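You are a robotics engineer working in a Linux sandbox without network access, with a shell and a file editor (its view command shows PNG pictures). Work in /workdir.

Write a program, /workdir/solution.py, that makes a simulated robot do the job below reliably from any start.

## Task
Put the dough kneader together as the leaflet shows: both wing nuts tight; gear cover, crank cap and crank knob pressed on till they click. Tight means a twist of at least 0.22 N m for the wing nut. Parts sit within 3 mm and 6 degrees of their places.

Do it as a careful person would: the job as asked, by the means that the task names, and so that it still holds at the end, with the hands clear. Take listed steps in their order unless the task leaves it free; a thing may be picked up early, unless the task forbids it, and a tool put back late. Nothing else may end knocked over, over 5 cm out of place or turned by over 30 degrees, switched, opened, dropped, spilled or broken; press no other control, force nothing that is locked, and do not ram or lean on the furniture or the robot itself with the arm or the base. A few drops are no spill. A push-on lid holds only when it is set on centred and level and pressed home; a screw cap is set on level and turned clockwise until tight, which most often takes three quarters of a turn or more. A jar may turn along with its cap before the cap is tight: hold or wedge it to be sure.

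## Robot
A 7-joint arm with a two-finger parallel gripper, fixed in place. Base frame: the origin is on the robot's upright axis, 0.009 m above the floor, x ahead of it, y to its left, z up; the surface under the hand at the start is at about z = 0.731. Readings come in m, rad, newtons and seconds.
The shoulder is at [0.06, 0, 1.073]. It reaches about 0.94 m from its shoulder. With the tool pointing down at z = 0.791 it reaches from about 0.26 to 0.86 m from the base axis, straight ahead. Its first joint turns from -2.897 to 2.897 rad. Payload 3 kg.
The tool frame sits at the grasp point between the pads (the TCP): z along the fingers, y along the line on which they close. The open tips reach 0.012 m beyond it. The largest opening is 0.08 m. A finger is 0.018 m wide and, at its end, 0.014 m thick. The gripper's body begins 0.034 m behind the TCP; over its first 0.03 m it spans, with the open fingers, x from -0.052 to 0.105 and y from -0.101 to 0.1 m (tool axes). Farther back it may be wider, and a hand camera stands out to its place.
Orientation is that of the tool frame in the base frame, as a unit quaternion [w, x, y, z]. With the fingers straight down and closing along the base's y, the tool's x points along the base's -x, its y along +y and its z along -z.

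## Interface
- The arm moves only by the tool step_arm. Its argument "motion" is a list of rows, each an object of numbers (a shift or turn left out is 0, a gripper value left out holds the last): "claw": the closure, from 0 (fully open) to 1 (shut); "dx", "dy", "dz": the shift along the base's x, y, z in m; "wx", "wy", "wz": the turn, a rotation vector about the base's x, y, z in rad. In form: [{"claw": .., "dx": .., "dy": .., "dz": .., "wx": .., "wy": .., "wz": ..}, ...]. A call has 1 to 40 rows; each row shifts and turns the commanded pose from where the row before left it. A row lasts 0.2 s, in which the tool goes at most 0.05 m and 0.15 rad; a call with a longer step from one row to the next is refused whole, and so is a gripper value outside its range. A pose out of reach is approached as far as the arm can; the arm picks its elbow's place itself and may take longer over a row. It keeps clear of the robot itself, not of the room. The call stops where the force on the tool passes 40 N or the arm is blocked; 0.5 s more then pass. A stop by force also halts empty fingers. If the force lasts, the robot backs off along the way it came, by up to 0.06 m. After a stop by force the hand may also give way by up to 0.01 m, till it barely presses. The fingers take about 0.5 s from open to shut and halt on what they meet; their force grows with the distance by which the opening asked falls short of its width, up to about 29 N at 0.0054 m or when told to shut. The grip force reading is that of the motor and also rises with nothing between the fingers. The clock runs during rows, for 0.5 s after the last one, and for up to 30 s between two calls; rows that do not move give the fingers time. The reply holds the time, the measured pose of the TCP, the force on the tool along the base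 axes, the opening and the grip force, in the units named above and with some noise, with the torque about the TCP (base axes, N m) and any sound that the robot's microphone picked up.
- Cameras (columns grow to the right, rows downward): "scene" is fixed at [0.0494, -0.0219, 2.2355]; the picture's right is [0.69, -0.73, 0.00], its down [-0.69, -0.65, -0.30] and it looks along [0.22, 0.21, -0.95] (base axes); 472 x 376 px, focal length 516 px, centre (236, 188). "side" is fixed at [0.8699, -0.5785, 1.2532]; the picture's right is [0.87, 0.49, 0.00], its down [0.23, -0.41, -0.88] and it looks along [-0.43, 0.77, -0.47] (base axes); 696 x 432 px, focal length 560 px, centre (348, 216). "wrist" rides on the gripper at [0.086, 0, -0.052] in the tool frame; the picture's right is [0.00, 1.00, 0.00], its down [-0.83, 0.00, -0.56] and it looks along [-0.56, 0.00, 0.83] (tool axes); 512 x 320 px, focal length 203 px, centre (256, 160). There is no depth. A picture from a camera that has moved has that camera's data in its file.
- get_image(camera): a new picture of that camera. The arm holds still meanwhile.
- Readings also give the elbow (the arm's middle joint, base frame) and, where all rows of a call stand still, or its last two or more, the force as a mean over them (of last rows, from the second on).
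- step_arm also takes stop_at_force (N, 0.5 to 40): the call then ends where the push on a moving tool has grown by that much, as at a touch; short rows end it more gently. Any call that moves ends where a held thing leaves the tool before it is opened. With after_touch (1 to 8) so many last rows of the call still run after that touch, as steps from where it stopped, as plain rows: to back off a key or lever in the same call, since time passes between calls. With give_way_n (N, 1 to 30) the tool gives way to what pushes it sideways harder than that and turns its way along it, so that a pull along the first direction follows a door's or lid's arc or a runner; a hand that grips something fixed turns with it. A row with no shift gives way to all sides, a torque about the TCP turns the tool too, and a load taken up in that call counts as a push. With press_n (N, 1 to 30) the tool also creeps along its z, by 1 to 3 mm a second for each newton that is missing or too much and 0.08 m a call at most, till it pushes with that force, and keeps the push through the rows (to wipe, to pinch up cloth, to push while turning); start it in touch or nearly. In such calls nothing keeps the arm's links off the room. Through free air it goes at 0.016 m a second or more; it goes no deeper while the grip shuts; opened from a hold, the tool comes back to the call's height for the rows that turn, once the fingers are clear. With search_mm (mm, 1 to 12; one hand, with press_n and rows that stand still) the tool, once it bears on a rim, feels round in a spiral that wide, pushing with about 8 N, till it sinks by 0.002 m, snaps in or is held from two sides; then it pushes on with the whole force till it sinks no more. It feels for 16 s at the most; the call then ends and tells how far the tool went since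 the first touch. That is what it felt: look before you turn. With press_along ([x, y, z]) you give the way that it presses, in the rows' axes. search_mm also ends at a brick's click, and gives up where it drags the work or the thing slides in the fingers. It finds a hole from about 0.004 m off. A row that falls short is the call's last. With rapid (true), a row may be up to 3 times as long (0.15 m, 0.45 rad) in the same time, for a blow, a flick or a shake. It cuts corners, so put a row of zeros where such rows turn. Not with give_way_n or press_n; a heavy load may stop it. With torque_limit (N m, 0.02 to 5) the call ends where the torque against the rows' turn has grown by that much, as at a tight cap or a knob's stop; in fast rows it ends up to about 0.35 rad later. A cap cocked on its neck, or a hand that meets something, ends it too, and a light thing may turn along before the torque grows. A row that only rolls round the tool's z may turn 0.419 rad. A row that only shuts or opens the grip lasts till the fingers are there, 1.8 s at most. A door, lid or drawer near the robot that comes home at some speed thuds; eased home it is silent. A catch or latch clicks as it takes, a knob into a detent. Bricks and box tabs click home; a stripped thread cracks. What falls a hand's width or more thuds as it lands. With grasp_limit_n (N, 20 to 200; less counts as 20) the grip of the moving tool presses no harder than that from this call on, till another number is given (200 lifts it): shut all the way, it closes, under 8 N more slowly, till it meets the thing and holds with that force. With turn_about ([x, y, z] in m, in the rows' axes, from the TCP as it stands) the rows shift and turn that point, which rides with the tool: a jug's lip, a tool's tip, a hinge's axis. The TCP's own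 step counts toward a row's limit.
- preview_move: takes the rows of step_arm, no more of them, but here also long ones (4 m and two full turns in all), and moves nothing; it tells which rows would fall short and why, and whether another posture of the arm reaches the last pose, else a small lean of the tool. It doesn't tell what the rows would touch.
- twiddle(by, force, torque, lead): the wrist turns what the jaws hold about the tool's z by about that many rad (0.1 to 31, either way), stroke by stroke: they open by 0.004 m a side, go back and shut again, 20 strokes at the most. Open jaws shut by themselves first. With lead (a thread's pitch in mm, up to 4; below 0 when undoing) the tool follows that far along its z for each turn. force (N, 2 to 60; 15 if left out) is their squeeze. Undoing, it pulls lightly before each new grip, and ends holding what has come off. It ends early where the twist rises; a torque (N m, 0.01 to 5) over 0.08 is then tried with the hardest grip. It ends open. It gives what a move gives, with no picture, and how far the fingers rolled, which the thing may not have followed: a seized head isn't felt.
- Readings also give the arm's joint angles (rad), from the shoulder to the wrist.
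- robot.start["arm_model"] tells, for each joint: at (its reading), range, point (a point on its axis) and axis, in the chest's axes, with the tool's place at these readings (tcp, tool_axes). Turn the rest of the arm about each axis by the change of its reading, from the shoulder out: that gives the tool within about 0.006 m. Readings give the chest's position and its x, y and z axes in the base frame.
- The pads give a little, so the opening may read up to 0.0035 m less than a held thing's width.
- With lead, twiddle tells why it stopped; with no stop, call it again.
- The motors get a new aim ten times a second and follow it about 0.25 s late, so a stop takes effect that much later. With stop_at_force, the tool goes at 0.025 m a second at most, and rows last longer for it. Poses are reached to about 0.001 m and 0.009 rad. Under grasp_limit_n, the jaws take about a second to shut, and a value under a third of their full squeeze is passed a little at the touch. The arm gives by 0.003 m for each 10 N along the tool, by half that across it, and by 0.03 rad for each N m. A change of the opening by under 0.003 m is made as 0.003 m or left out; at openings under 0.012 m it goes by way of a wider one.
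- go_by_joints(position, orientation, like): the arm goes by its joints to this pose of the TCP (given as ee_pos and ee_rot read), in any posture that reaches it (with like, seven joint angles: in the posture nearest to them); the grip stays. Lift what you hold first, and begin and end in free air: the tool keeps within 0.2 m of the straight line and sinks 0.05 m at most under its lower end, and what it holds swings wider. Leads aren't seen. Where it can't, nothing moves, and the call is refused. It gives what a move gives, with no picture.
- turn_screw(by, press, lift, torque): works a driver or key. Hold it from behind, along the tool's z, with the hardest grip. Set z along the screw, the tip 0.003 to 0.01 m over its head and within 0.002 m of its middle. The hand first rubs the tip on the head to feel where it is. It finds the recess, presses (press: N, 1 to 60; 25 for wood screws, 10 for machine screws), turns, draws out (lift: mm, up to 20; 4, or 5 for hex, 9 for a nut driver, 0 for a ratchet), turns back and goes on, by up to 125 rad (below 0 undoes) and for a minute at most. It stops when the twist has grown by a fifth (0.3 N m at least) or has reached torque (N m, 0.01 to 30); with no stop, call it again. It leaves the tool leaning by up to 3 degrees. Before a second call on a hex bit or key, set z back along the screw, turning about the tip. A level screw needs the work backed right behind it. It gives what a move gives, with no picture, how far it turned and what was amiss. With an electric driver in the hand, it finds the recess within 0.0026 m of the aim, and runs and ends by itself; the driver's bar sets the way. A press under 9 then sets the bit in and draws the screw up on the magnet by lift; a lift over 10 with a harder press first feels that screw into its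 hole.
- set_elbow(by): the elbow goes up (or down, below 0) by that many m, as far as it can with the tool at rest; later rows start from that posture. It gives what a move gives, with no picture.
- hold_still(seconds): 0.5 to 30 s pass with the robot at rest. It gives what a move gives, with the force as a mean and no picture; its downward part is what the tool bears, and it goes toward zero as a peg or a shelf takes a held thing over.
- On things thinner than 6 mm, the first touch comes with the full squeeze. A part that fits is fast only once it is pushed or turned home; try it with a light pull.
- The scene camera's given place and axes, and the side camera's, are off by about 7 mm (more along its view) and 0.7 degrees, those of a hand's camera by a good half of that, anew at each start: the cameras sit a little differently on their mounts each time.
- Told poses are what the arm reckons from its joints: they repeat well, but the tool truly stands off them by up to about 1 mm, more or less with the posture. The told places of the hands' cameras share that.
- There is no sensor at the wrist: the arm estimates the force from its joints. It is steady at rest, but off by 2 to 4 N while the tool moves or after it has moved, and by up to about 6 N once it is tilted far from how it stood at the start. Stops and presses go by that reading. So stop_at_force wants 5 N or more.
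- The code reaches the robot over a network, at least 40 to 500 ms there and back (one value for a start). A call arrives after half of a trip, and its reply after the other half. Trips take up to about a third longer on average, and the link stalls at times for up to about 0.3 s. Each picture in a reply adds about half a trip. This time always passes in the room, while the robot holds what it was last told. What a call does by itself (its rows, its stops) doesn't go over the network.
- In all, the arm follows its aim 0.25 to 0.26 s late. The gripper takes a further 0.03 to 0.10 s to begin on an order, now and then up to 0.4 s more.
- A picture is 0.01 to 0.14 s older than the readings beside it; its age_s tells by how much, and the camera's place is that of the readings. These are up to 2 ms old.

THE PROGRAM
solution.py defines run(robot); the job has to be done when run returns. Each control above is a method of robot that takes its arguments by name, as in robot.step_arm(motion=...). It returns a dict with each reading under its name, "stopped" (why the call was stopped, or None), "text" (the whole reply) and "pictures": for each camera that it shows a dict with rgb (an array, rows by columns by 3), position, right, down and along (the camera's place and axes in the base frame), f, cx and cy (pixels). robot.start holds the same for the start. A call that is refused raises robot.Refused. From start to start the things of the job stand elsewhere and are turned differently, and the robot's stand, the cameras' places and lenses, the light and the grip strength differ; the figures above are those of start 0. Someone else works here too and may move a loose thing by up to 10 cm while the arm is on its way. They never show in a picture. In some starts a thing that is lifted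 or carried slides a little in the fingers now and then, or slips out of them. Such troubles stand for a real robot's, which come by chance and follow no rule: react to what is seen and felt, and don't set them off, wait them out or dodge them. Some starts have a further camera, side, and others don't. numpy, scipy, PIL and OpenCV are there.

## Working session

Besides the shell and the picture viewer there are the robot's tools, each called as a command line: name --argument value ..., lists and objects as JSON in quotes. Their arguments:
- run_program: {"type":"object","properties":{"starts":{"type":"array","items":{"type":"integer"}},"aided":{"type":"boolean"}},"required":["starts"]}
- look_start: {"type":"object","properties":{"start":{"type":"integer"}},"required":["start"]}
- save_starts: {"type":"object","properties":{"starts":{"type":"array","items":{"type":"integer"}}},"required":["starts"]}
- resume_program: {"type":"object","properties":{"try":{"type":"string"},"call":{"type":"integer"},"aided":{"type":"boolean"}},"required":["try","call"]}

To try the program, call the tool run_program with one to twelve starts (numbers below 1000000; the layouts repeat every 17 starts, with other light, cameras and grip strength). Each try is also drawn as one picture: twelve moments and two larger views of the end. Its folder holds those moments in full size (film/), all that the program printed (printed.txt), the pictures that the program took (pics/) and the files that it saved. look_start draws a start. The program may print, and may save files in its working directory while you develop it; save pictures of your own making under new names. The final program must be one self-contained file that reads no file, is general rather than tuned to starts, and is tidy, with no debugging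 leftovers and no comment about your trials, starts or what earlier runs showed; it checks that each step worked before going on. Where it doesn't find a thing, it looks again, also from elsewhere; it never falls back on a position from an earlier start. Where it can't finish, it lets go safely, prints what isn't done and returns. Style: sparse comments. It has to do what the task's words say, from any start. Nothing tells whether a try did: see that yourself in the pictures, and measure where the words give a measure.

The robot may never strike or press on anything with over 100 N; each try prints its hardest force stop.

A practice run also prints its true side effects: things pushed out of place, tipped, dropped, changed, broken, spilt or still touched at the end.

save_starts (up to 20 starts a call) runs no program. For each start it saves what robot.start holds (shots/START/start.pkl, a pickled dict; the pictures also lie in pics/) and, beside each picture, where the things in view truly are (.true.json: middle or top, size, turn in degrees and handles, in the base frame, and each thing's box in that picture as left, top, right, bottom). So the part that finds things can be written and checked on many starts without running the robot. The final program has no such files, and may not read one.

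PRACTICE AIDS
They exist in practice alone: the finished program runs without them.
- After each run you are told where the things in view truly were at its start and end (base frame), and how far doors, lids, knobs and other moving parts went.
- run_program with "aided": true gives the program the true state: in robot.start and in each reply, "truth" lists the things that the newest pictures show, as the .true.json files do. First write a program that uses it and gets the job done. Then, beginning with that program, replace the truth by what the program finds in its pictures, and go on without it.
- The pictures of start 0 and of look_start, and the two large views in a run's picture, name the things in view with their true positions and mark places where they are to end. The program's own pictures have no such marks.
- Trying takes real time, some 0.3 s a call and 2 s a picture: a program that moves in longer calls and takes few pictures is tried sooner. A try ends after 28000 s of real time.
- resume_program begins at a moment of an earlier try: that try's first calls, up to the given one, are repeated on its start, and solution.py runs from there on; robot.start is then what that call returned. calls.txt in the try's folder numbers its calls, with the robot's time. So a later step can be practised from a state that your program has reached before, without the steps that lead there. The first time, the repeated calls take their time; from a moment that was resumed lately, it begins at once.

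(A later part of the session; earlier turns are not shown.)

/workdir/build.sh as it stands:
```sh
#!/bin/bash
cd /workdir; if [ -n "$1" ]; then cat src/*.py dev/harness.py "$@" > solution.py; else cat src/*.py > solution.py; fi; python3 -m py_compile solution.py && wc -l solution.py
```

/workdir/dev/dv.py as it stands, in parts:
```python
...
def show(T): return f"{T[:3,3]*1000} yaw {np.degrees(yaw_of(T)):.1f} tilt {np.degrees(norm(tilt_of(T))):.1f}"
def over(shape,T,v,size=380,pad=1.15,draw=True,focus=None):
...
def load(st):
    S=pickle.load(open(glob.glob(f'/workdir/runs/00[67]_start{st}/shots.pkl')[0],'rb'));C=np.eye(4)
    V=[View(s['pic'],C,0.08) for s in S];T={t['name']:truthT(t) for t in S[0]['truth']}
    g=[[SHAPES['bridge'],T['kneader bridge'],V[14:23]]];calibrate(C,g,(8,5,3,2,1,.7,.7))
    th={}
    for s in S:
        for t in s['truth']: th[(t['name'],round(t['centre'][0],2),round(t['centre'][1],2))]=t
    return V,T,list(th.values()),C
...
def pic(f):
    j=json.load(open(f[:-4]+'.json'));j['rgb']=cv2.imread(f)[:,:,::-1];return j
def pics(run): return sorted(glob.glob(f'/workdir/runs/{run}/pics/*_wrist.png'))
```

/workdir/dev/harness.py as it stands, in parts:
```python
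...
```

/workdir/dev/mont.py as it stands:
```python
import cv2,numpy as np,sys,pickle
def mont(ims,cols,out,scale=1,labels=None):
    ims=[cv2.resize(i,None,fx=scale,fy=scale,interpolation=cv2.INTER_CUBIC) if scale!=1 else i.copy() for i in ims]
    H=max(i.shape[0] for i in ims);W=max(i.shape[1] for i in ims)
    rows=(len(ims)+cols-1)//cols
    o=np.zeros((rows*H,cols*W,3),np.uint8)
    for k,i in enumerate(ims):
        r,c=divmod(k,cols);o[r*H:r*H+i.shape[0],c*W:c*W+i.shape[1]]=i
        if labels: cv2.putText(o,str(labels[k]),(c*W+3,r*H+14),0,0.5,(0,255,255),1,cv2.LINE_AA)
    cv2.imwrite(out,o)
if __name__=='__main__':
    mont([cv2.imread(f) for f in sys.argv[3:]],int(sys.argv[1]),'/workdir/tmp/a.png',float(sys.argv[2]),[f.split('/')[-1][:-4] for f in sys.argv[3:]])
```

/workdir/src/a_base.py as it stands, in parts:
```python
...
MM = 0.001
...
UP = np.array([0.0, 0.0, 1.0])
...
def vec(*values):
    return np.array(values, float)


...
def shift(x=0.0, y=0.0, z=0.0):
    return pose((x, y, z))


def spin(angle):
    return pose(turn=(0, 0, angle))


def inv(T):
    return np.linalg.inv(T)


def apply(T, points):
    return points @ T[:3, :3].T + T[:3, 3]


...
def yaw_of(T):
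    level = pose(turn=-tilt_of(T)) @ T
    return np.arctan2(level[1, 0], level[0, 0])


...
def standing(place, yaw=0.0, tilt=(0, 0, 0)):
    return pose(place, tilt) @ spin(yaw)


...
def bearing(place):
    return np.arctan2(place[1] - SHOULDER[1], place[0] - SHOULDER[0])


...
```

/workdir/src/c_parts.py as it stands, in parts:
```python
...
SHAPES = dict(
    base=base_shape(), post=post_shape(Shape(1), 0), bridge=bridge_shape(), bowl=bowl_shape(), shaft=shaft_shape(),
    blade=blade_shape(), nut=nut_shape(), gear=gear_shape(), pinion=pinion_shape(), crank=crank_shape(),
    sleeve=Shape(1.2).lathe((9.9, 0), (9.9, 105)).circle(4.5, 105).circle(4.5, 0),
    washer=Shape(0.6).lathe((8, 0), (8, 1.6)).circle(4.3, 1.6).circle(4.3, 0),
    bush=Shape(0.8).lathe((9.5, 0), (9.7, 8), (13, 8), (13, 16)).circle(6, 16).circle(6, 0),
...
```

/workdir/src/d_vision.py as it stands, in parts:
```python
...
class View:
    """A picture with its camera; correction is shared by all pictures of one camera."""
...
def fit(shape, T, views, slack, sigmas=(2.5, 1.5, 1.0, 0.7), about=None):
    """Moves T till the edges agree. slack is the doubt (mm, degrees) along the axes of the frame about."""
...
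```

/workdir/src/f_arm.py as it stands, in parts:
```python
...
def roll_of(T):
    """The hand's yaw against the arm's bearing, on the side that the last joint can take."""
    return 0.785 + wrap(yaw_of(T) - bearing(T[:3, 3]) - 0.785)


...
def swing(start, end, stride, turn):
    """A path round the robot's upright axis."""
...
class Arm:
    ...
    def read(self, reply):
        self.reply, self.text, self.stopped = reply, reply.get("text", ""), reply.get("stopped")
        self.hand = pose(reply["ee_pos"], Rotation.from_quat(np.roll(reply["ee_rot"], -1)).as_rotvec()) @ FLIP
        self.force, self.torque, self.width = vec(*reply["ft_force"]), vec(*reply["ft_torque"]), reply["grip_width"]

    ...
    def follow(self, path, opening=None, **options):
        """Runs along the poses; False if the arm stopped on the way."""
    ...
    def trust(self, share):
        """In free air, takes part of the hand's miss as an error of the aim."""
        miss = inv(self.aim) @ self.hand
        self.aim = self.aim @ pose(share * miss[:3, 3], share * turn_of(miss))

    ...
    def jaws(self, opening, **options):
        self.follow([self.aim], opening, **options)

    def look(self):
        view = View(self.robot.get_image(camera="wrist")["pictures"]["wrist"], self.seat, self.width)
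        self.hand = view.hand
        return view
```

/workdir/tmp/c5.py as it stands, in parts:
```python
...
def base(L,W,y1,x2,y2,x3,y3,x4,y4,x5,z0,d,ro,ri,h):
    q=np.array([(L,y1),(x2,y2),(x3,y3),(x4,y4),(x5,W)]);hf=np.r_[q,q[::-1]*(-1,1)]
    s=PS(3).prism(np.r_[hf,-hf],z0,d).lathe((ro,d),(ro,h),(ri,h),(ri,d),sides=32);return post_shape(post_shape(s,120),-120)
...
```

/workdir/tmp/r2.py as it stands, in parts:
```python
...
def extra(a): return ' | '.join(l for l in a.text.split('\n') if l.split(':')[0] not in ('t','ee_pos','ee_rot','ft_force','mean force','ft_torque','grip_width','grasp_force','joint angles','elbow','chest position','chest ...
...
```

```bash
cd /workdir && cat src/g_bench.py src/h_handle.py dev/harness.py tmp/r2.py tmp/r3.py dev/dv.py
```

```text
# ---------------------------------------------------------------- the bench

class Thing:
    def __init__(self, kind, T, merit):
        self.kind, self.T, self.merit, self.fitted = kind, T, merit, False

    @property
    def middle(self):
        return apply(self.T, self.kind.middle)


def level_grid(frame, xs, ys, cell):
    x, y = np.meshgrid(np.arange(*xs, cell), np.arange(*ys, cell))
    return apply(frame, np.dstack([x, y, 0 * x])).astype(np.float32)


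def overview(place, height=0.3):
    r = radius(place)
    out = r - np.clip(r - 0.05, 0.25, 0.61)
    return viewing(place, bearing(place), np.arctan2(out, height) - 0.597, np.hypot(out, height))


SURVEY = ((0, .1), (-.2, .12), (-.42, .1), (-.48, -.1), (-.3, -.16), (-.12, -.16), (.06, -.16), (.24, -.16),
          (.45, -.15), (.52, .04), (.32, 0), (.16, .02), (.22, .27), (.42, .25))


class Bench:
    def __init__(self, robot):
        self.arm, self.things = Arm(robot), []
        self.held, self.hold = None, np.eye(4)

    def obstacles(self, *ignored):
        points = np.vstack([apply(thing.T, thing.kind.shape.cloud) for thing in self.things
                            if thing is not self.held and thing not in ignored])
        points = points[np.argsort(-points[:, 2])]
        cells = np.floor(points / (3 * MM, 3 * MM, 30 * MM)) @ (1e6, 1e2, 1)
        return points[np.unique(cells, return_index=True)[1]]

    def room(self, points, T, boxes):
        """The gap between the points and the hand at T."""
        local = apply(inv(T), points[norm(points[:, :2] - T[:2, 3]) < 0.3])
        low, high = boxes[:, 0].min(0) - 0.04, boxes[:, 1].max(0) + 0.04
        local = local[((local > low) & (local < high)).all(1)]
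        gaps = np.maximum(boxes[:, None, 0] - local, local - boxes[:, None, 1])
        return (norm(np.maximum(gaps, 0)) + np.minimum(gaps.max(2), 0)).min(initial=0.04)

    def look_from(self, T):
        self.arm.follow(swing(self.arm.aim, T, 0.08, 0.33) + [T] * 3, rapid=True)
        return self.arm.look()

    def travel(self, T, opening=None):
        """Goes up as far as need be, across and down to T."""
        arm, points = self.arm, self.obstacles()
        boxes = np.r_[hand_boxes(arm.width), finger_boxes(opening or arm.width)]
        if self.held:
            load = apply(self.hold, self.held.kind.shape.cloud)
            boxes = np.r_[boxes, [(load.min(0), load.max(0))]]
        for top in max(arm.aim[2, 3], T[2, 3]) + np.arange(0, 0.3, 0.02):
            ends = at_level(arm.aim, top), at_level(T, top)
            if all(self.room(points, hand, boxes) > 0.018 for hand in swing(*ends, 0.025, 0.2)):
                break
        stride, turn = (0.035, 0.14) if self.held else (0.06, 0.3)
        path = straight(arm.aim, ends[0], 0.035) + [ends[0]] + swing(*ends, stride, turn) + [ends[1]]
        arm.follow(path + straight(ends[1], T, 0.02) + [T] * 3, opening, rapid=not self.held)
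        arm.trust(0.3)

    def look(self, *but):
        view = self.arm.look()
        view.covers = [(thing.kind.shape, view.hand @ self.hold if thing is self.held else thing.T) for thing in self.things if thing not in but]
        return view

    def search(self, kind, views, grid, tries):
        for view in views:
            view.covers = [(thing.kind.shape, thing.T) for thing in self.things]
        best = Thing(kind, None, 0)
        for place in likely_places(kind, views, grid, kind.spots[:, 2] + kind.floors.mean())[:tries]:
            found = Thing(kind, *identify(kind, place, views))
            best = max(best, found, key=lambda thing: thing.merit)
            if best.merit > 0.88:
                break
        return best

    def survey(self):
        arm, kind = self.arm, KINDS["base"]
        views = [View(picture, np.eye(4), 0.08 if name == "wrist" else None)
                 for name, picture in arm.robot.start["pictures"].items()]
        grid = level_grid(shift(z=0.74), (-0.3, 0.95), (-0.9, 0.9), 0.01)
        place = likely_places(kind, views, grid, [0.02])[0]
        views = [self.look_from(viewing(place, bearing(place) + roll, lean, 0.36))
                 for roll, lean in ((-1.5, -0.1), (0, -0.2), (1.5, -0.1), (3, -0.3))]
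        base = self.base = self.search(kind, views, grid, 3)
        facing = bearing(place) - np.pi / 2
        base.T = standing(base.T[:3, 3], facing + wrap(yaw_of(base.T) - facing, np.pi))
        views += [self.look_from(overview(apply(base.T, vec(x, y, 0)))) for x, y in SURVEY]
        groups = [[kind.shape, base.T, views]]
        calibrate(arm.seat, groups, (8, 5, 3, 2, 1, 0.7, 0.7))
        base.T = groups[0][1]
        self.things.append(base)
        grid = level_grid(base.T, (-0.62, 0.66), (-0.26, 0.34), 3 * MM)
        for kind in list(KINDS.values())[1:]:
            for _ in range(2 if kind.name in ("sleeve", "nut", "washer") else 1):
                self.things.append(self.search(kind, views, grid, 20))


# ---------------------------------------------------------------- handling

def grips_round(z, width, count=24, phase=0.0, x=0):
    return [(shift(x * MM, 0, z * MM) @ spin(phase + k * TURN / count), width * MM) for k in range(count)]


GRIPS = dict(
    bowl=[(spin(k * TURN / 24) @ pose((0, -82.5 * MM, 84 * MM), (0.16, 0, 0)) @ spin(half), 6 * MM)
          for k in range(24) for half in (0, np.pi)],
    shaft=grips_round(118, 10, 6, np.pi / 6), blade=grips_round(49, 22), sleeve=grips_round(98, 20),
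    bridge=grips_round(8, 58, 2), washer=grips_round(8, 16), nut=grips_round(14, 16, 2),
    bush=grips_round(21, 26), gear=grips_round(21.5, 22), pinion=grips_round(33, 15),
    cover=grips_round(24, 58, 2, x=10), dripper=grips_round(38, 35), rod=grips_round(78, 18),
    crank=grips_round(14.5, 22, 2), knob=grips_round(27, 26), cap=grips_round(14, 18))


class Handler(Bench):
    def strain(self, points, T, opening):
        """How awkward it is to have the hand at T."""
        if not in_reach(T):
            return 1e3
        gap = min(self.room(points, shift(z=z) @ T, hand_boxes(opening)) for z in (0, 0.06))
        return 30 * ramp(gap, 3 * MM, -3 * MM) + 3 * ramp(gap, 20 * MM, 0) ** 2 + 0.1 * (roll_of(T) - 0.5) ** 2

    def choose_grip(self, thing, goals):
        points, best = self.obstacles(thing), (np.inf,)
        for grip, width in GRIPS[thing.kind.name]:
            cost = self.strain(points, thing.T @ grip, min(width + 0.02, 0.08))
            if thing.kind.name == "washer":
                cost += 20 * abs((thing.T @ grip)[:3, 1] @ self.base.T[:3, 1])
            if cost < best[0] and thing.kind.period:
                cost += min(self.strain(points, goal @ grip, width + 0.01) for goal in goals)
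            if cost < best[0]:
                best = cost, grip, width
        return best[1:]

    def circle(self, place, yaw, *but, height=0.04):
        """Pictures from three sides of a place, the last with the hand at yaw."""
        points, views = self.obstacles(), []
        last = roll_of(standing(place, yaw))
        rolls = [np.clip(0.785 + wrap(last + k * TURN / 3 - 0.785), -1.6, 3.1) for k in (1, 2)]
        for roll in sorted(rolls, key=lambda roll: -abs(roll - last)) + [last]:
            for rise in np.arange(height, 0.3, 0.015):
                hand = standing(place + UP * rise, bearing(place) + roll)
                if self.room(points, hand, hand_boxes(0.08)) > 0.02:
                    break
            self.travel(hand, 0.08)
            views.append(self.look(*but))
        return views

    def pick(self, thing, goals):
        arm, kind = self.arm, thing.kind
        grip, width = self.choose_grip(thing, goals)
        top = vec(*thing.middle[:2], apply(thing.T, kind.shape.cloud)[:, 2].max())
        views = self.circle(top, yaw_of(thing.T @ grip), thing)
        before = thing.T
        thing.T, merit = fit(kind.shape, thing.T, views, (5, 5, 5, 3, 3, 10 if kind.period else 0), (5, 3, 2, 1.5, 1, 0.7))
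        log('closeup', kind.name, show(inv(before) @ thing.T), '|', show(inv(self.base.T) @ thing.T), '%.2f' % merit)
        if norm(tilt_of(thing.T)) < 0.05:
            thing.T, _ = fit(kind.shape, standing(thing.T[:3, 3], yaw_of(thing.T)), views, (2, 2, 2, 0, 0, 5 if kind.period else 0))
        hand = thing.T @ grip
        self.travel(at_level(hand, top[2] + 0.025), min(width + 0.02, 0.08))
        log(' settle', arm.settle(hand, tolerance=0.5 * MM))
        arm.jaws(0)
        view = self.look(thing)
        self.held, self.hold = thing, inv(arm.hand) @ thing.T
        log(' closed', arm.width, arm.force, show(self.hold))
        self.in_hand(view)
        arm.rise(0.015, 0.004)
        arm.rise(0.04)

    def in_hand(self, view):
        kind = self.held.kind
        for slack in ((3, 3, 3, 3, 3, 5 if kind.period else 0),):
            T, merit = fit(kind.shape, view.hand @ self.hold, [view], slack, about=view.hand)
            log('   in hand', show(inv(view.hand) @ T @ inv(self.hold)), '%.2f' % merit, self.arm.width)

    def carry(self, goals, height):
        points = self.obstacles()
        goal = min(goals, key=lambda goal: self.strain(points, goal @ inv(self.hold), self.arm.width + 0.01))
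        self.travel(shift(z=height) @ goal @ inv(self.hold))
        self.in_hand(self.look(self.held))
        return goal

    def lower(self, goal, height, stride, force):
        arm = self.arm
        drop = (arm.hand @ self.hold)[2, 3] - goal[2, 3] - height
        done = arm.line(shift(z=-drop) @ arm.aim, stride, stop_at_force=force)
        log('  lower', done, show(inv(goal) @ arm.hand @ self.hold), arm.force, arm.stopped)
        return done

    def release(self, goal, extra=0.012):
        arm = self.arm
        arm.jaws(arm.width + extra)
        self.held.T, self.held.fitted, self.held = goal, True, None
        arm.line(shift(z=0.04) @ arm.aim, 0.012)


# ======== development harness
import pickle as _pk, time as _tm, re as _re, os as _os
np.set_printoptions(precision=2,suppress=True,linewidth=200)
_LOG=open('log.txt','w')
def log(*a): print(*a,file=_LOG,flush=True)
def show(T): return f"{T[:3,3]*1000} yaw {np.degrees(yaw_of(T)):.1f} tilt {np.degrees(tilt_of(T)[:2]).round(1)}"
class Spy:
    def __init__(s,robot,n=0): s._r=robot;s.start=robot.start;s.Refused=robot.Refused;s.n=n;s.f=open('texts.txt','w')
    def __getattr__(s,name):
        fn=getattr(s._r,name)
        def call(**kw):
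            o=fn(**kw);s.n+=1
            print('#',s.n,name,{k:(len(v) if k=='motion' else v) for k,v in kw.items()},'\n',o.get('text'),file=s.f,flush=True)
            return o
        return call
def save_state(b,tag):
    n=b.arm.robot.n
    _pk.dump(dict(n=n,seat=b.arm.seat,aim=b.arm.aim,things=[(t.kind.name,{k:v for k,v in vars(t).items() if k!='kind'}) for t in b.things]),open(f'state_{tag}.pkl','wb'));log('== state',tag,'call',n,'t',b.arm.reply['t'],'cpu %.0f'%_tm.process_time())
def load_state(robot,path,cls):
    d=_pk.load(open(path,'rb'));b=cls(Spy(robot,d['n']));b.arm.seat[:]=d['seat'];b.arm.aim=d['aim']
    for n,v in d['things']:
        t=Thing(KINDS[n],None,0);vars(t).update(v);b.things.append(t)
    b.base=b.things[0];return b
def G(b,x,z,n=24,yaw=0): return [b.base.T@shift(x*MM,0,z*MM)@spin(yaw+k*TURN/n) for k in range(n)]
def nxt(b,name): return next(t for t in b.things if t.kind.name==name and not t.fitted)
def press(b,g,f,n=6,**kw):
    a=b.arm;a.follow([a.aim]*n,press_n=f,press_along=[0,0,-1],**kw);log('  press',f,kw,show(inv(g)@a.hand@b.hold),a.force,extra(a))
def extra(a): return ' | '.join(l for l in a.text.split('\n') if l.split(':')[0] not in ('t','ee_pos','ee_rot','ft_force','mean force','ft_torque','grip_width','grasp_force','joint angles','elbow','chest position','chest axes') and not l.startswith('joints allow'))
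def H(b,g): return ((b.arm.hand@b.hold)[2,3]-g[2,3])/MM
def wiggle(b,g,r,yaw,f=6,n=24):
    a=b.arm;C=a.aim@b.hold;k=np.arange(1,n+1);amp=np.sin(k*np.pi/n)**.5
    a.follow([pose(heading(i*.9)*r*MM*s)@C@spin(yaw*s*np.sin(i*.55))@inv(b.hold) for i,s in zip(k,np.nan_to_num(amp))]+[a.aim]*2,press_n=f,press_along=[0,0,-1]);log('  wiggle',r,yaw,show(inv(g)@a.hand@b.hold),a.force,extra(a))
def put(b,name,goals,entry,last=0,rel=True,f=8,yaw=0,wig=0,tg=None,tol=2):
    t=nxt(b,name);b.pick(t,goals);a=b.arm
    if name!='bowl':
        o=b.hold[:3,3]-b.hold[:3,2]*(b.hold[:3,2]@b.hold[:3,3]);b.hold=pose(turn=(-tilt_of(b.hold)[0],0,0))@shift(y=-o[1])@b.hold
    g=b.carry(goals,(entry+15)*MM)
    pts=apply(b.hold,np.array([[.12,0,0],[-.12,0,0]])*(name=='bridge'))
    a.settle(shift(z=(entry+2.5)*MM)@g@inv(b.hold),pts);log('  settled',show(inv(g)@a.hand@b.hold),a.force);a.look();c=a.aim
    for k in range(8):
        if b.lower(g,max(H(b,g)-22,last-2)*MM,.002,7) and H(b,g)>last+5: b.lower(g,(last+4)*MM,.005,10) and b.lower(g,(last-2)*MM,.002,7)
        if H(b,g)<last+tol: break
        if wig and k<2: wiggle(b,g,wig,yaw)
        else: a.follow([shift(z=.002)@a.aim]*2+[at_level(pose(heading(2.4*k)*MM*(.5+.12*k))@c,a.aim[2,3]+.002)]*2)
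    if name=='bridge': wiggle(b,g,1.2,.008)
    if f: press(b,g,f)
    a.look()
    if rel: b.release(g);check(b,t);save_state(b,name+str(sum(x.fitted for x in b.things)))
    return g
def check(b,t):
    log(' truth',[(x['centre'],x['foot_top_z'],x['yaw'],x['tilt']) for x in b.arm.reply.get('truth',[]) if x['name'].endswith(t.kind.name)])
    v=b.look(t);T,m=fit(t.kind.shape,t.T,[v],(3,3,1,0,0,5 if t.kind.period else 0));log(' placed',show(inv(t.T)@T),'%.2f'%m)
def rebase(b):
    V=b.circle(apply(b.base.T,UP*.15),yaw_of(b.base.T)+1.57,b.base);T,m=fit(SHAPES['base'],b.base.T,V,(3,3,3,0,0,2));log('base',show(inv(b.base.T)@T),m)
    D=T@inv(b.base.T)
    for t in b.things:
        if t.fitted or t is b.base: t.T=D@t.T
def post(b,x):
    P=b.base.T@shift(x*MM);V=b.circle(apply(P,UP*.143),yaw_of(b.base.T)+1.57,b.base);T,m=fit(SHAPES['post'],P,V,(3,3,3,0,0,0));log('post',x,show(inv(P)@T),m);return T@shift(z=P[2,3]-T[2,3])
def seen(b,name,z,sl=(3,3,3,2,2,20)):
    t=next(t for t in b.things if t.kind.name==name);V=b.circle(apply(t.T,UP*z*MM),yaw_of(b.base.T)+1.57,t);T,m=fit(t.kind.shape,t.T,V,sl,(4,3,2,1.5,1,.7));log('seen',name,show(inv(b.base.T)@T),m);t.T=T;return T
def run(robot):
    b=Handler(Spy(robot));b.survey();a=b.arm;rebase(b)
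    def ring(T,z,n=24): return [standing(apply(T,UP*z*MM),yaw_of(T)+k*TURN/n) for k in range(n)]
    put(b,'bowl',G(b,0,20),5)
    T=seen(b,'bowl',60,(3,3,1,0,0,0))
    put(b,'shaft',ring(standing(T[:3,3],yaw_of(b.base.T)),10,6),18)
    T=seen(b,'shaft',130)
    put(b,'blade',[shift(z=-.1265)@g for g in ring(T,130,6)],106,46,f=0)
    for x in (-120,120):
        put(b,'sleeve',G(b,x,20),122.6)
    put(b,'bridge',G(b,0,125,1),17.6,f=12,wig=1.2,yaw=.008);seen(b,'bridge',30)
    put(b,'washer',G(b,120,133),9.6,4.5,f=0)
    g=put(b,'nut',[g for g in G(b,120,134.6) if 2.3<roll_of(g)<2.6 or 2.3<roll_of(g@spin(np.pi))<2.6],8,6,rel=False,f=5,tol=4)
    def turn(ang,step,**kw):
        n=int(np.ceil(abs(ang)/step));a.follow([a.aim@spin(ang*k/n) for k in list(range(1,n+1))+[n]],**kw)
        log('  turn %.2f'%ang,kw,show(inv(g)@a.hand@b.hold),a.force,a.torque,a.width,extra(a))
    if roll_of(a.aim)<1: a.rise(.005);turn(np.pi,.14);press(b,g,5)
    save_state(b,'nut0')
    for k in range(3): turn(-np.pi/3,.14,press_n=5)
    a.look();save_state(b,'nutA')
    for k in range(3):
        a.jaws(.05);turn(np.pi,.41,rapid=True);a.look();a.jaws(0);turn(-np.pi,.14,press_n=4,torque_limit=.4)
    save_state(b,'nutB')
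    a.read(a.robot.twiddle(by=6.28,lead=1.25,force=15,torque=.3));log('twiddle',show(inv(g)@a.hand@b.hold),a.reply['t'],a.width,extra(a));a.look()
    log([x for x in a.robot.get_image(camera='wrist')['truth'] if x['name'] in('wing nut','kneader base')])
import os;os.environ['OMP_NUM_THREADS']='1';os.environ['OPENBLAS_NUM_THREADS']='1'
import sys,glob,pickle,time;sys.path.insert(0,'/workdir/dev')
from mont import mont
for f in sorted(glob.glob('/workdir/src/*.py')): exec(compile(open(f).read(),f,'exec'))
np.set_printoptions(precision=2,suppress=True,linewidth=200)
def show(T): return f"{T[:3,3]*1000} yaw {np.degrees(yaw_of(T)):.1f} tilt {np.degrees(norm(tilt_of(T))):.1f}"
def over(shape,T,v,size=380,pad=1.15,draw=True,focus=None):
    uv=v.project(apply(T,shape.cloud if focus is None else focus));c=(uv.min(0)+uv.max(0))/2;h=max((uv.max(0)-uv.min(0)).max()/2*pad,8);k=size/2/h
    M=np.array([[-k,0,size/2+k*c[0]],[0,-k,size/2+k*c[1]]])
    im=cv2.warpAffine(v.rgb[:,:,::-1].copy(),M,(size,size),flags=cv2.INTER_CUBIC)
    if draw:
        o=Outline(shape,T,v)
        for p in v.project(apply(T,o.points)):
            q=M@[*p,1];cv2.circle(im,(int(q[0]*16),int(q[1]*16)),12,(255,0,255),-1,cv2.LINE_AA,4)
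    return im
def truthT(t): return standing(vec(*t['centre'][:2],t['foot_top_z'][0]),np.radians(t['yaw']))
STARTS=[0,1,2,3,4,5,6,7,8,9,10,11,12,13,15,16]
def load(st):
    S=pickle.load(open(glob.glob(f'/workdir/runs/00[67]_start{st}/shots.pkl')[0],'rb'));C=np.eye(4)
    V=[View(s['pic'],C,0.08) for s in S];T={t['name']:truthT(t) for t in S[0]['truth']}
    g=[[SHAPES['bridge'],T['kneader bridge'],V[14:23]]];calibrate(C,g,(8,5,3,2,1,.7,.7))
    th={}
    for s in S:
        for t in s['truth']: th[(t['name'],round(t['centre'][0],2),round(t['centre'][1],2))]=t
    return V,T,list(th.values()),C
NAMES={'dough blade':'blade','post washer':'washer','steel pinion':'pinion','water dripper':'dripper','gear cover':'cover','brass bush':'bush','large gear':'gear','breaker rod':'rod','drive shaft':'shaft','pillar sleeve':'sleeve','kneader base':'base','kneader crank':'crank','kneader bowl':'bowl','kneader bridge':'bridge','wing nut':'nut','crank knob':'knob','crank cap':'cap'}
def truth_parts(th):
    out=[]
    for t in th:
        n=NAMES[t['name']];c=SHAPES[n].cloud;m=(c.min(0)+c.max(0))/2;T=truthT(t)@shift(-m[0],-m[1])
        if not any(a==n and norm(T[:3,3]-b[:3,3])<.01 for a,b,_ in out): out.append((n,T,t))
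    return out
import json
cv2.setNumThreads(1)
def pic(f):
    j=json.load(open(f[:-4]+'.json'));j['rgb']=cv2.imread(f)[:,:,::-1];return j
def pics(run): return sorted(glob.glob(f'/workdir/runs/{run}/pics/*_wrist.png'))
```

```bash
cd /workdir && ls runs/ | tail -8 && ls runs/015_start4 && ls runs/015_start4/pics | tail -14 && tail -22 runs/015_start4/log.txt && tail -30 runs/015_start4/texts.txt
```

```text
008_start4
009_start4
010_start4
011_start4
012_start4
013_start4
014_start4
015_start4
calls.txt
film
film.png
log.txt
pics
printed.txt
solution.py
state_blade3.pkl
state_bowl1.pkl
state_bridge6.pkl
state_nut0.pkl
state_nutA.pkl
state_nutB.pkl
state_shaft2.pkl
state_sleeve4.pkl
state_sleeve5.pkl
state_washer7.pkl
texts.txt
343_wrist.json
343_wrist.png
350_wrist.json
350_wrist.png
353_wrist.json
353_wrist.png
359_wrist.json
359_wrist.png
364_wrist.json
364_wrist.png
369_wrist.json
369_wrist.png
370_wrist.json
370_wrist.png
   in hand [-0.24  0.21 -1.96] yaw -0.6 tilt [-0.  -0.3] 0.61 0.015
  settled [-0.33  0.13 10.31] yaw -0.0 tilt [-0.2 -0. ] [-0.3  1.4  0.1]
  lower False [-0.33  0.13 10.31] yaw -0.0 tilt [-0.2 -0. ] [-1.1  1.3  2.7] stopped in row 3: the force on the tool changed by as much as was asked; the commanded pose now lies on the row's line, as far along as the tool got
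  lower False [-0.42  0.54 10.01] yaw -0.0 tilt [-0.2 -0.1] [-0.8  0.8  2.7] stopped in row 4: the force on the tool changed by as much as was asked; the commanded pose now lies on the row's line, as far along as the tool got
  lower False [-0.73  0.48  9.91] yaw -0.0 tilt [-0.2 -0.1] [-0.7 -0.9  2.4] stopped in row 4: the force on the tool changed by as much as was asked; the commanded pose now lies on the row's line, as far along as the tool got
  press 5 {} [-0.64  0.52  9.91] yaw -0.0 tilt [-0.2 -0.1] [ 0.5 -0.2  7.5] 
  turn 3.14 {} [-0.79  0.12 13.21] yaw 179.6 tilt [0.5 0.3] [-1.5 -0.4  1.4] [-0.19 -0.02 -0.16] 0.0145 
  press 5 {} [-1.3  -0.21  9.91] yaw 179.6 tilt [0.4 0.3] [-1.7  0.2  5.1] 
== state nut0 call 303 t 580.1 cpu 20
  turn -1.05 {'press_n': 5} [-0.39  0.68  9.71] yaw 119.9 tilt [ 0.2 -0.4] [1.7 1.7 3. ] [-0.07  0.05 -0.08] 0.014 
  turn -1.05 {'press_n': 5} [0.77 0.73 9.91] yaw 59.7 tilt [-0.  -0.6] [ 4.8 -0.3  4.8] [-0.04 -0.18 -0.01] 0.014 
  turn -1.05 {'press_n': 5} [ 1.23 -0.19  9.81] yaw -0.5 tilt [-0.2 -0.5] [ 1.2 -3.6  4.9] [-0.12 -0.08  0.04] 0.014 
== state nutA call 307 t 587.8 cpu 20
  turn 3.14 {'rapid': True} [-0.39  0.23  8.31] yaw 179.9 tilt [0.5 0.3] [-1.8 -0.5  2. ] [ 0.04 -0.03 -0.01] 0.05 
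  turn -3.14 {'press_n': 4, 'torque_limit': 0.4} [ 0.66 -0.05  8.51] yaw -0.5 tilt [-0.3 -0.4] [ 1.4 -0.6  6.4] [-0.1   0.07  0.02] 0.014 
  turn 3.14 {'rapid': True} [-0.59  0.12  7.31] yaw -179.8 tilt [0.5 0.4] [-0.9  1.6  1.5] [-0.22  0.01  0.  ] 0.05 
  turn -3.14 {'press_n': 4, 'torque_limit': 0.4} [ 0.73 -0.2   7.41] yaw -0.4 tilt [-0.2 -0.2] [2.6 0.8 2.4] [-0.09  0.02 -0.12] 0.0143 
  turn 3.14 {'rapid': True} [-0.79  0.03  6.01] yaw -179.8 tilt [0.2 0.3] [-0.5  0.7  1.1] [-0.18  0.13 -0.02] 0.0503 
  turn -3.14 {'press_n': 4, 'torque_limit': 0.4} [ 1.   -0.31  6.31] yaw -0.1 tilt [-0.3 -0.3] [ 0.9 -3.   6.7] [ 0.04 -0.01  0.05] 0.0143 
== state nutB call 322 t 622.7 cpu 20
twiddle [-0.6   0.56  7.11] yaw -0.6 tilt [-0.5  0.4] 655.9 0.0442 fingers rolled: 6.283 | strokes: 3
[{'name': 'kneader base', 'centre': [0.506, 0.173, 0.818], 'size': [0.28, 0.17, 0.143], 'yaw': -59.0, 'tilt': 0, 'foot_top_z': [0.747, 0.889]}, {'name': 'wing nut', 'centre': [0.623, -0.13, 0.764], 'size': [0.036, 0.016, 0.018], 'yaw': -19.0, 'tilt': 0, 'foot_top_z': [0.755, 0.773]}]
ee_pos: [0.5679, 0.0673, 0.901]
ee_rot: [0.001, 0.256, 0.967, -0.003]
ft_force: [0.9, -3.0, 6.7]
ft_torque: [0.04, -0.01, 0.05]
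grip_width: 0.0143
grasp_force: 30.3
joint angles: [2.145, -0.386, -2.028, 2.327, -0.552, 0.716, 1.04]
elbow: [0.2051, -0.088, 1.3521]
joints allow a turn about the tool's z of: [1.222, -5.061]
chest position: [-0.0, 0.0, 1.073]
chest axes: [[1.0, 0.0, 0.0], [0.0, 1.0, 0.0001], [0.0, -0.0001, 1.0]]
# 323 twiddle {'by': 6.28, 'lead': 1.25, 'force': 15, 'torque': 0.3} 
 t: 655.9
ee_pos: [0.5671, 0.0688, 0.9018]
ee_rot: [-0.005, 0.26, 0.965, -0.003]
ft_force: [-0.2, 0.6, 0.0]
mean force: [-0.01, 0.01, -0.09]
ft_torque: [-0.15, 0.2, -0.2]
grip_width: 0.0442
grasp_force: 0.1
joint angles: [2.079, -0.454, -1.953, 2.311, -0.632, 0.768, 1.103]
elbow: [0.208, -0.1079, 1.3429]
chest position: [-0.0, 0.0, 1.073]
chest axes: [[1.0, 0.0, 0.0], [0.0, 1.0, 0.0], [0.0, 0.0, 1.0]]
fingers rolled: 6.283
strokes: 3
# 324 get_image {'camera': 'wrist'} 
 taken
# 325 get_image {'camera': 'wrist'} 
 taken
```

```bash
cd /workdir && cat > tmp/v1.py <<'E'
exec(open('dev/dv.py').read())
d=pickle.load(open('runs/015_start4/state_nutB.pkl','rb'));C=d['seat'];B=d['things'][0][1]['T']
ims=[]
for f in pics('015_start4')[-8:]:
    v=View(pic(f),C,None)
    T=B@shift(.12,0,.1346)
    ims.append(over(SHAPES['nut'],T,v,pad=1.8,draw=False))
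cv2.imwrite('tmp/a.png',np.vstack([np.hstack(ims[:4]),np.hstack(ims[4:])]))
E
python3 tmp/v1.py
```

```text
(no output)
```

View /workdir/tmp/a.png

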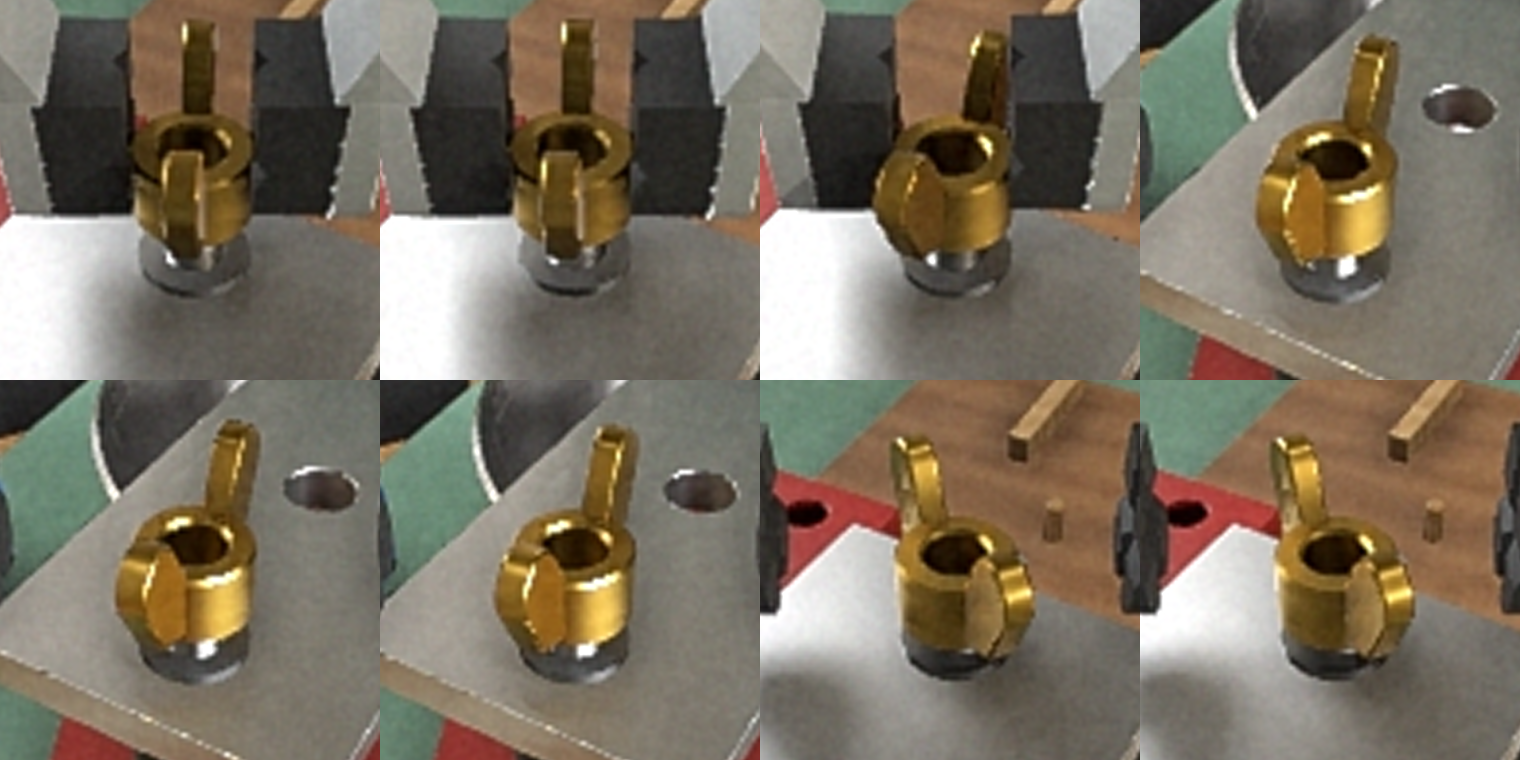

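```bash
cd /workdir && cat > tmp/v1.py <<'E'
exec(open('dev/dv.py').read())
d=pickle.load(open('runs/015_start4/state_nutB.pkl','rb'));C=d['seat'];B=d['things'][0][1]['T']
ims=[]
for f in pics('015_start4')[-7:]:
    v=View(pic(f),C,None)
    best=(None,0)
    for z in (2,4,6,8):
      for dy in (-.3,0,.3):
        T=standing(apply(B,vec(.12,0,.1346+z*MM)),yaw_of(v.hand)+dy)
        r=fit(SHAPES['nut'],T,[v],(.1,.1,3,0,0,20))
        best=max(best,r,key=lambda r:r[1])
    print(f[-14:],show(inv(B@shift(.12,0,.1346))@best[0]),best[1],show(inv(v.hand)@best[0]))
    ims.append(over(SHAPES['nut'],best[0],v,pad=1.8))
ims.append(ims[0])
cv2.imwrite('tmp/a.png',np.vstack([np.hstack(ims[:4]),np.hstack(ims[4:])]))
E
python3 tmp/v1.py
```

```text
/343_wrist.png [-0.12  0.2   7.98] yaw 27.2 tilt 0.0 0.5575403676634356 [  0.42  -0.16 -16.53] yaw -2.7 tilt 0.2
/350_wrist.png [-0.06  0.08  7.23] yaw 5.1 tilt 0.0 0.4946618745169074 [ -1.47  -0.1  -16.72] yaw -24.6 tilt 0.5
/353_wrist.png [ 0.1  -0.14  6.  ] yaw -173.2 tilt 0.0 0.6493068157124827 [ -0.42   0.43 -16.52] yaw -23.0 tilt 0.5
/359_wrist.png [ 0.1  -0.13  5.34] yaw -173.1 tilt 0.0 0.64321190887131 [ -0.84   0.21 -16.08] yaw -23.2 tilt 0.5
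/364_wrist.png [ 0.13 -0.17  4.71] yaw -173.0 tilt 0.0 0.6445468909288187 [ -1.09   0.19 -15.51] yaw -23.1 tilt 0.4
/369_wrist.png [-0.02  0.06  3.77] yaw 53.3 tilt 0.0 0.6223962461776724 [  0.41  -0.42 -17.51] yaw 23.9 tilt 0.7
/370_wrist.png [-0.01  0.06  3.75] yaw 53.3 tilt 0.0 0.621603104549703 [  0.41  -0.43 -17.53] yaw 23.9 tilt 0.7
```

```bash
cd /workdir && cat > tmp/r4.py <<'E'
def run(robot):
    b=load_state(robot,'/workdir/runs/015_start4/state_nutB.pkl',Handler);a=b.arm;a.aim=a.hand
    g=b.base.T@shift(.12,0,.1346)
    def nutfit(z):
        v=a.look();best=max((fit(SHAPES['nut'],standing(apply(g,UP*(z+dz)*MM),yaw_of(v.hand)+dy),[v],(.1,.1,3,0,0,20)) for dz in (-1.5,0,1.5) for dy in np.arange(-1.5,1.6,.3)),key=lambda r:r[1])
        log('nut',show(inv(g)@best[0]),'%.2f'%best[1]);return best[0]
    def tq(n=6):
        r=[]
        for _ in range(n): a.follow([a.aim]);r.append(a.torque[2])
        return np.array(r)
    def turn(ang,step,dz=0,**kw):
        n=int(np.ceil(abs(ang)/step));ok=a.follow([shift(z=dz*k/n)@a.aim@spin(ang*k/n) for k in list(range(1,n+1))+[n]],**kw)
        log('  turn %.2f'%ang,kw,show(inv(g)@a.hand),a.force,a.torque,a.width,a.reply['t'],extra(a));return ok
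    a.jaws(.05);z=4.1
    for k in range(9):
        T=nutfit(z);z=(inv(g)@T)[2,3]/MM
        roll=3.3-(3.3-roll_of(T))%np.pi
        H0=standing(apply(g,UP*(z+15)*MM),bearing(g[:3,3])+roll)
        a.follow(swing(a.aim,H0,.01,.4)+[H0]*2,rapid=True);a.trust(.6);a.follow([H0]*2)
        if z<.7: break
        a.jaws(.019);turn(-min(roll+1.7,np.pi+.6),.4,torque_limit=.3,rapid=True);log(tq(4));a.jaws(.05)
    a.jaws(0)
    for k in range(40):
        ok=turn(-.1,.05);t=tq(5);log(t,t.mean())
        if t.mean()>.45 or roll_of(a.aim)<-1.7: break
    a.jaws(.05);log(tq());nutfit(0)
E
./build.sh tmp/r2.py tmp/r4.py
```

```text
1079 solution.py
```

resume_program --try "015_start4" --call 322

```text
start 4: the program ran to its end; ended at 769 s after 106 calls; force stops 0; side effects: none; picture: runs/016_start4/film.png
truly, at the start (base frame, m): kneader base middle [0.506, 0.173, 0.818], turned -59.0 degrees; kneader bowl middle [0.349, 0.558, 0.8], turned -122.0 degrees; drive shaft middle [0.382, 0.343, 0.82], turned -57.0 degrees; dough blade middle [0.227, 0.413, 0.78], turned -141.0 degrees; pillar sleeve middle [0.491, 0.414, 0.807], turned -57.0 degrees; pillar sleeve middle [0.436, 0.379, 0.807], turned -57.0 degrees; kneader bridge middle [0.71, -0.153, 0.781], turned 33.0 degrees; post washer middle [0.5, -0.069, 0.763], turned -57.0 degrees; post washer middle [0.53, -0.115, 0.763], turned -57.0 degrees; brass bush middle [0.664, -0.099, 0.763], turned -57.0 degrees; large gear middle [0.559, -0.06, 0.764], turned 55.0 degrees; steel pinion middle [0.428, -0.032, 0.775], turned -106.0 degrees; kneader crank middle [0.665, 0.008, 0.768], turned -57.0 degrees; breaker rod middle [0.254, 0.338, 0.795], turned -57.0 degrees; water dripper middle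 [0.38, 0.075, 0.769], turned 105.0 degrees; wing nut middle [0.623, -0.13, 0.764], turned -19.0 degrees
truly, at the end (base frame, m): kneader base middle [0.506, 0.173, 0.818], turned -59.0 degrees; kneader bowl middle [0.507, 0.173, 0.812], turned 133.0 degrees; drive shaft middle [0.458, 0.175, 0.835], turned -108.0 degrees; dough blade middle [0.506, 0.161, 0.808], turned -142.0 degrees; pillar sleeve middle [0.446, 0.276, 0.819], turned -49.0 degrees; pillar sleeve middle [0.567, 0.069, 0.819], turned -22.0 degrees; kneader bridge middle [0.506, 0.172, 0.886], turned -60.0 degrees; post washer middle [0.567, 0.07, 0.88], turned 29.0 degrees; post washer middle [0.53, -0.115, 0.763], turned -57.0 degrees; brass bush middle [0.664, -0.1, 0.763], turned -57.0 degrees; large gear middle [0.559, -0.06, 0.764], turned 55.0 degrees; steel pinion middle [0.428, -0.032, 0.775], turned -106.0 degrees; kneader crank middle [0.665, 0.008, 0.768], turned -57.0 degrees; breaker rod middle [0.254, 0.338, 0.795], turned -57.0 degrees; water dripper middle [0.38, 0.075, 0.769], turned 105.0 degrees; wing nut middle [0.623, -0.13, 0.764], turned -19.0 degrees
```

```bash
cd /workdir && cut -c1-190 runs/016*/log.txt
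```

```text
nut [-0.05  0.08  5.19] yaw 7.1 tilt [ 0. -0.] 0.53
  turn -3.74 {'torque_limit': 0.3, 'rapid': True} [-0.9  -0.18 19.05] yaw -27.6 tilt [-0.   0.1] [-1.   2.5  1. ] [-0.34  0.02 -0.05] 0.019 633.6 
[-0.06 -0.06 -0.08 -0.08]
nut [0.14 0.23 4.61] yaw 10.0 tilt [ 0. -0.] 0.60
  turn -3.74 {'torque_limit': 0.3, 'rapid': True} [-0.8  -0.01 18.95] yaw -24.3 tilt [ 0.1 -0.3] [0.5 0.7 1.1] [-0.21  0.14 -0.02] 0.0192 647.9 
[-0.02 -0.06 -0.04 -0.05]
nut [0.11 0.21 3.83] yaw 13.5 tilt [ 0. -0.] 0.58
  turn -3.74 {'torque_limit': 0.3, 'rapid': True} [-0.39  0.1  18.75] yaw -21.1 tilt [ 0.1 -0.1] [-1.5  1.3  0.1] [-0.16 -0.14  0.01] 0.019 662.2 
[0.02 0.03 0.   0.03]
nut [0.11 0.25 3.3 ] yaw 15.6 tilt [ 0. -0.] 0.60
  turn -3.74 {'torque_limit': 0.3, 'rapid': True} [-0.54 -0.16 17.85] yaw -18.7 tilt [ 0.2 -0.2] [-0.5  0.5  0.9] [-0.21  0.17  0.  ] 0.0192 677.8 
[-0.01 -0.01  0.01 -0.01]
nut [0.12 0.25 2.66] yaw 20.2 tilt [ 0. -0.] 0.59
  turn -3.74 {'torque_limit': 0.3, 'rapid': True} [-0.12 -0.64 17.65] yaw -14.2 tilt [-0.   0.1] [-0.7  1.6  1.1] [-0.23  0.06 -0.22] 0.019 693.3 
[-0.21 -0.21 -0.22 -0.2 ]
nut [0.05 0.22 2.13] yaw 17.7 tilt [ 0. -0.] 0.56
  turn -3.74 {'torque_limit': 0.3, 'rapid': True} [ 0.23 -0.03 17.25] yaw -17.2 tilt [-0.   0.1] [-0.7 -0.2  0.9] [-0.01  0.04 -0.09] 0.019 707.6 
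[-0.08 -0.09 -0.08 -0.1 ]
nut [0.08 0.22 1.62] yaw 20.3 tilt [ 0. -0.] 0.60
  turn -3.74 {'torque_limit': 0.3, 'rapid': True} [ 0.09  0.52 16.15] yaw 69.0 tilt [0.2 0.2] [-0.2  0.5  0.9] [-0.21 -0.01 -0.15] 0.019 721.3 stopped in row 7: the torque grew by the amount
[-0.16 -0.14 -0.13 -0.13]
nut [-0.01  0.01  0.86] yaw 101.6 tilt [ 0. -0.] 0.64
  turn -2.30 {'torque_limit': 0.3, 'rapid': True} [-0.06  0.26 15.45] yaw -30.3 tilt [-0.   0.1] [-0.6  1.3  0.8] [-0.14 -0.08 -0.18] 0.0195 733.8 
[-0.19 -0.19 -0.18 -0.18]
nut [0.14 0.2  1.08] yaw 8.1 tilt [ 0. -0.] 0.61
  turn -3.74 {'torque_limit': 0.3, 'rapid': True} [ 0.52  0.26 15.45] yaw -26.0 tilt [ 0.2 -0.2] [ 2.5  0.2 -0.4] [0.02 0.09 0.09] 0.019 748.3 
[ 0.08  0.02  0.   -0.03]
  turn -0.10 {} [ 0.21  0.33 15.55] yaw -31.0 tilt [ 0.2 -0.2] [-0.2 -0.2 -0.4] [0.02 0.   0.56] 0.0152 755.9 
[0.5  0.44 0.33 0.31 0.38] 0.392
[-0.04 -0.02 -0.04 -0.04 -0.04 -0.04]
nut [0.12 0.21 0.33] yaw 0.8 tilt [ 0. -0.] 0.60
```

```bash
cd /workdir && tail -16 runs/016*/calls.txt | cut -c1-150 && python3 - <<'E'
s=open('/workdir/tmp/r4.py').read()
s=s[:s.index("    a.jaws(.05);z=4.1")]+'''    for k in range(14):
        ok=turn(-.05,.05);t=tq(3);log(t,t.mean(),extra(a))
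    a.jaws(.05);log(tq());nutfit(0)
'''
open('/workdir/tmp/r5.py','w').write(s)
E
./build.sh tmp/r2.py tmp/r5.py
```

```text
413 753.4 s step_arm
414 754.5 s step_arm
415 755.9 s step_arm
416 756.9 s step_arm
417 757.9 s step_arm
418 758.9 s step_arm
419 759.8 s step_arm
420 760.8 s step_arm
421 762.0 s step_arm
422 763.0 s step_arm
423 764.0 s step_arm
424 765.0 s step_arm
425 766.0 s step_arm
426 767.0 s step_arm
427 768.0 s step_arm
428 768.2 s get_image
1069 solution.py
```

resume_program --try "016_start4" --call 420

```text
start 4: the program ran to its end; ended at 827 s after 64 calls; force stops 0; side effects: none; picture: runs/017_start4/film.png
truly, at the start (base frame, m): kneader base middle [0.506, 0.173, 0.818], turned -59.0 degrees; kneader bowl middle [0.349, 0.558, 0.8], turned -122.0 degrees; drive shaft middle [0.382, 0.343, 0.82], turned -57.0 degrees; dough blade middle [0.227, 0.413, 0.78], turned -141.0 degrees; pillar sleeve middle [0.491, 0.414, 0.807], turned -57.0 degrees; pillar sleeve middle [0.436, 0.379, 0.807], turned -57.0 degrees; kneader bridge middle [0.71, -0.153, 0.781], turned 33.0 degrees; post washer middle [0.5, -0.069, 0.763], turned -57.0 degrees; post washer middle [0.53, -0.115, 0.763], turned -57.0 degrees; brass bush middle [0.664, -0.099, 0.763], turned -57.0 degrees; large gear middle [0.559, -0.06, 0.764], turned 55.0 degrees; steel pinion middle [0.428, -0.032, 0.775], turned -106.0 degrees; kneader crank middle [0.665, 0.008, 0.768], turned -57.0 degrees; breaker rod middle [0.254, 0.338, 0.795], turned -57.0 degrees; water dripper middle [0.38, 0.075, 0.769], turned 105.0 degrees; wing nut middle [0.623, -0.13, 0.764], turned -19.0 degrees
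truly, at the end (base frame, m): kneader base middle [0.504, 0.17, 0.818], turned -62.0 degrees; kneader bowl middle [0.504, 0.169, 0.812], turned 131.0 degrees; drive shaft middle [0.456, 0.173, 0.835], turned -110.0 degrees; dough blade middle [0.503, 0.158, 0.808], turned -144.0 degrees; pillar sleeve middle [0.561, 0.063, 0.819], turned -24.0 degrees; kneader bridge middle [0.504, 0.169, 0.886], turned -62.0 degrees; post washer middle [0.561, 0.064, 0.88], turned 26.0 degrees; post washer middle [0.53, -0.115, 0.763], turned -57.0 degrees; brass bush middle [0.664, -0.1, 0.763], turned -57.0 degrees; large gear middle [0.559, -0.06, 0.764], turned 55.0 degrees; steel pinion middle [0.428, -0.032, 0.775], turned -106.0 degrees; kneader crank middle [0.665, 0.008, 0.768], turned -57.0 degrees; breaker rod middle [0.254, 0.338, 0.795], turned -57.0 degrees; water dripper middle [0.38, 0.075, 0.769], turned 105.0 degrees; wing nut middle [0.623, -0.13, 0.764], turned -19.0 degrees; wing nut middle [0.561, 0.064, 0.89], turned 98.0 degrees
```

```bash
cd /workdir && cut -c1-190 runs/017*/log.txt
```

```text
  turn -0.05 {} [ 0.21  0.33 15.35] yaw -33.5 tilt [ 0.2 -0.2] [0.8 1.1 1.3] [-0.32 -0.12  0.7 ] 0.0152 762.0 
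[0.5  0.54 0.34] 0.46 
  turn -0.05 {} [ 0.21  0.33 15.45] yaw -36.3 tilt [ 0.1 -0.1] [-2.7  0.8  2.9] [-0.08 -0.07  0.87] 0.0155 766.2 
[0.52 0.44 0.51] 0.49 
  turn -0.05 {} [ 0.26  0.41 15.55] yaw -39.2 tilt [ 0.3 -0.2] [ 3.2 -1.8 -0.3] [0.17 0.09 0.76] 0.0155 770.3 
[0.63 0.6  0.53] 0.5866666666666667 
  turn -0.05 {} [ 0.26  0.41 15.65] yaw -41.9 tilt [ 0.3 -0.3] [3.6 0.  1.1] [0.16 0.28 0.87] 0.0155 774.5 
[0.61 0.61 0.46] 0.5599999999999999 
  turn -0.05 {} [ 0.26  0.41 15.75] yaw -44.8 tilt [ 0.3 -0.2] [3.2 0.  0.9] [0.33 0.27 0.92] 0.0155 778.6 
[0.67 0.55 0.52] 0.5800000000000001 
  turn -0.05 {} [ 0.21  0.33 15.85] yaw -45.8 tilt [ 0.2 -0.1] [2.2 3.9 0.8] [-0.24 -0.02  0.56] 0.0155 782.8 
[0.49 0.47 0.46] 0.47333333333333333 
  turn -0.05 {} [ 0.6  -0.59 15.95] yaw -46.7 tilt [0.5 0.3] [ 3.1  5.  -0.5] [-0.31 -0.14  0.36] 0.0152 786.9 
[0.3  0.37 0.33] 0.3333333333333333 
  turn -0.05 {} [ 0.68 -0.65 15.95] yaw -47.5 tilt [0.6 0.9] [ 2.7  7.1 -0.2] [-0.47 -0.1   0.37] 0.0152 791.0 
[0.3  0.36 0.3 ] 0.32 
  turn -0.05 {} [ 0.75 -2.31 16.05] yaw -48.7 tilt [0.7 1.3] [ 2.3  6.3 -2. ] [-0.22 -0.14  0.48] 0.0152 795.3 
[0.32 0.25 0.29] 0.2866666666666667 
  turn -0.05 {} [ 1.04 -3.99 15.95] yaw -50.1 tilt [0.8 1.9] [ 0.8  6.9 -1.2] [-0.15 -0.15  0.46] 0.0152 799.3 
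[0.34 0.23 0.27] 0.28 
  turn -0.05 {} [ 1.56 -4.87 16.05] yaw -51.1 tilt [1.3 2.2] [ 1.5  6.5 -1.6] [ 0.04 -0.03  0.33] 0.0152 803.5 
[0.3  0.35 0.23] 0.2933333333333333 
  turn -0.05 {} [ 1.93 -6.02 16.25] yaw -52.2 tilt [1.3 3. ] [-1.   8.3 -1.4] [-0.23 -0.22  0.34] 0.0152 807.6 
[0.28 0.21 0.29] 0.26 
  turn -0.05 {} [ 2.2  -7.92 16.25] yaw -53.4 tilt [1.8 3.4] [-2.9  9.5 -4.9] [-0.36 -0.23  0.41] 0.0152 811.7 
[0.29 0.37 0.37] 0.34333333333333327 
  turn -0.05 {} [ 2.48 -8.43 16.35] yaw -54.3 tilt [1.9 3.8] [-2.6 10.3 -4.8] [-0.08  0.01  0.35] 0.0152 815.9 
[0.31 0.42 0.34] 0.3566666666666667 
[-0.09 -0.11 -0.12 -0.09 -0.12 -0.12]
nut [-0.04 -0.04  4.83] yaw -25.7 tilt [ 0. -0.] 0.40
```

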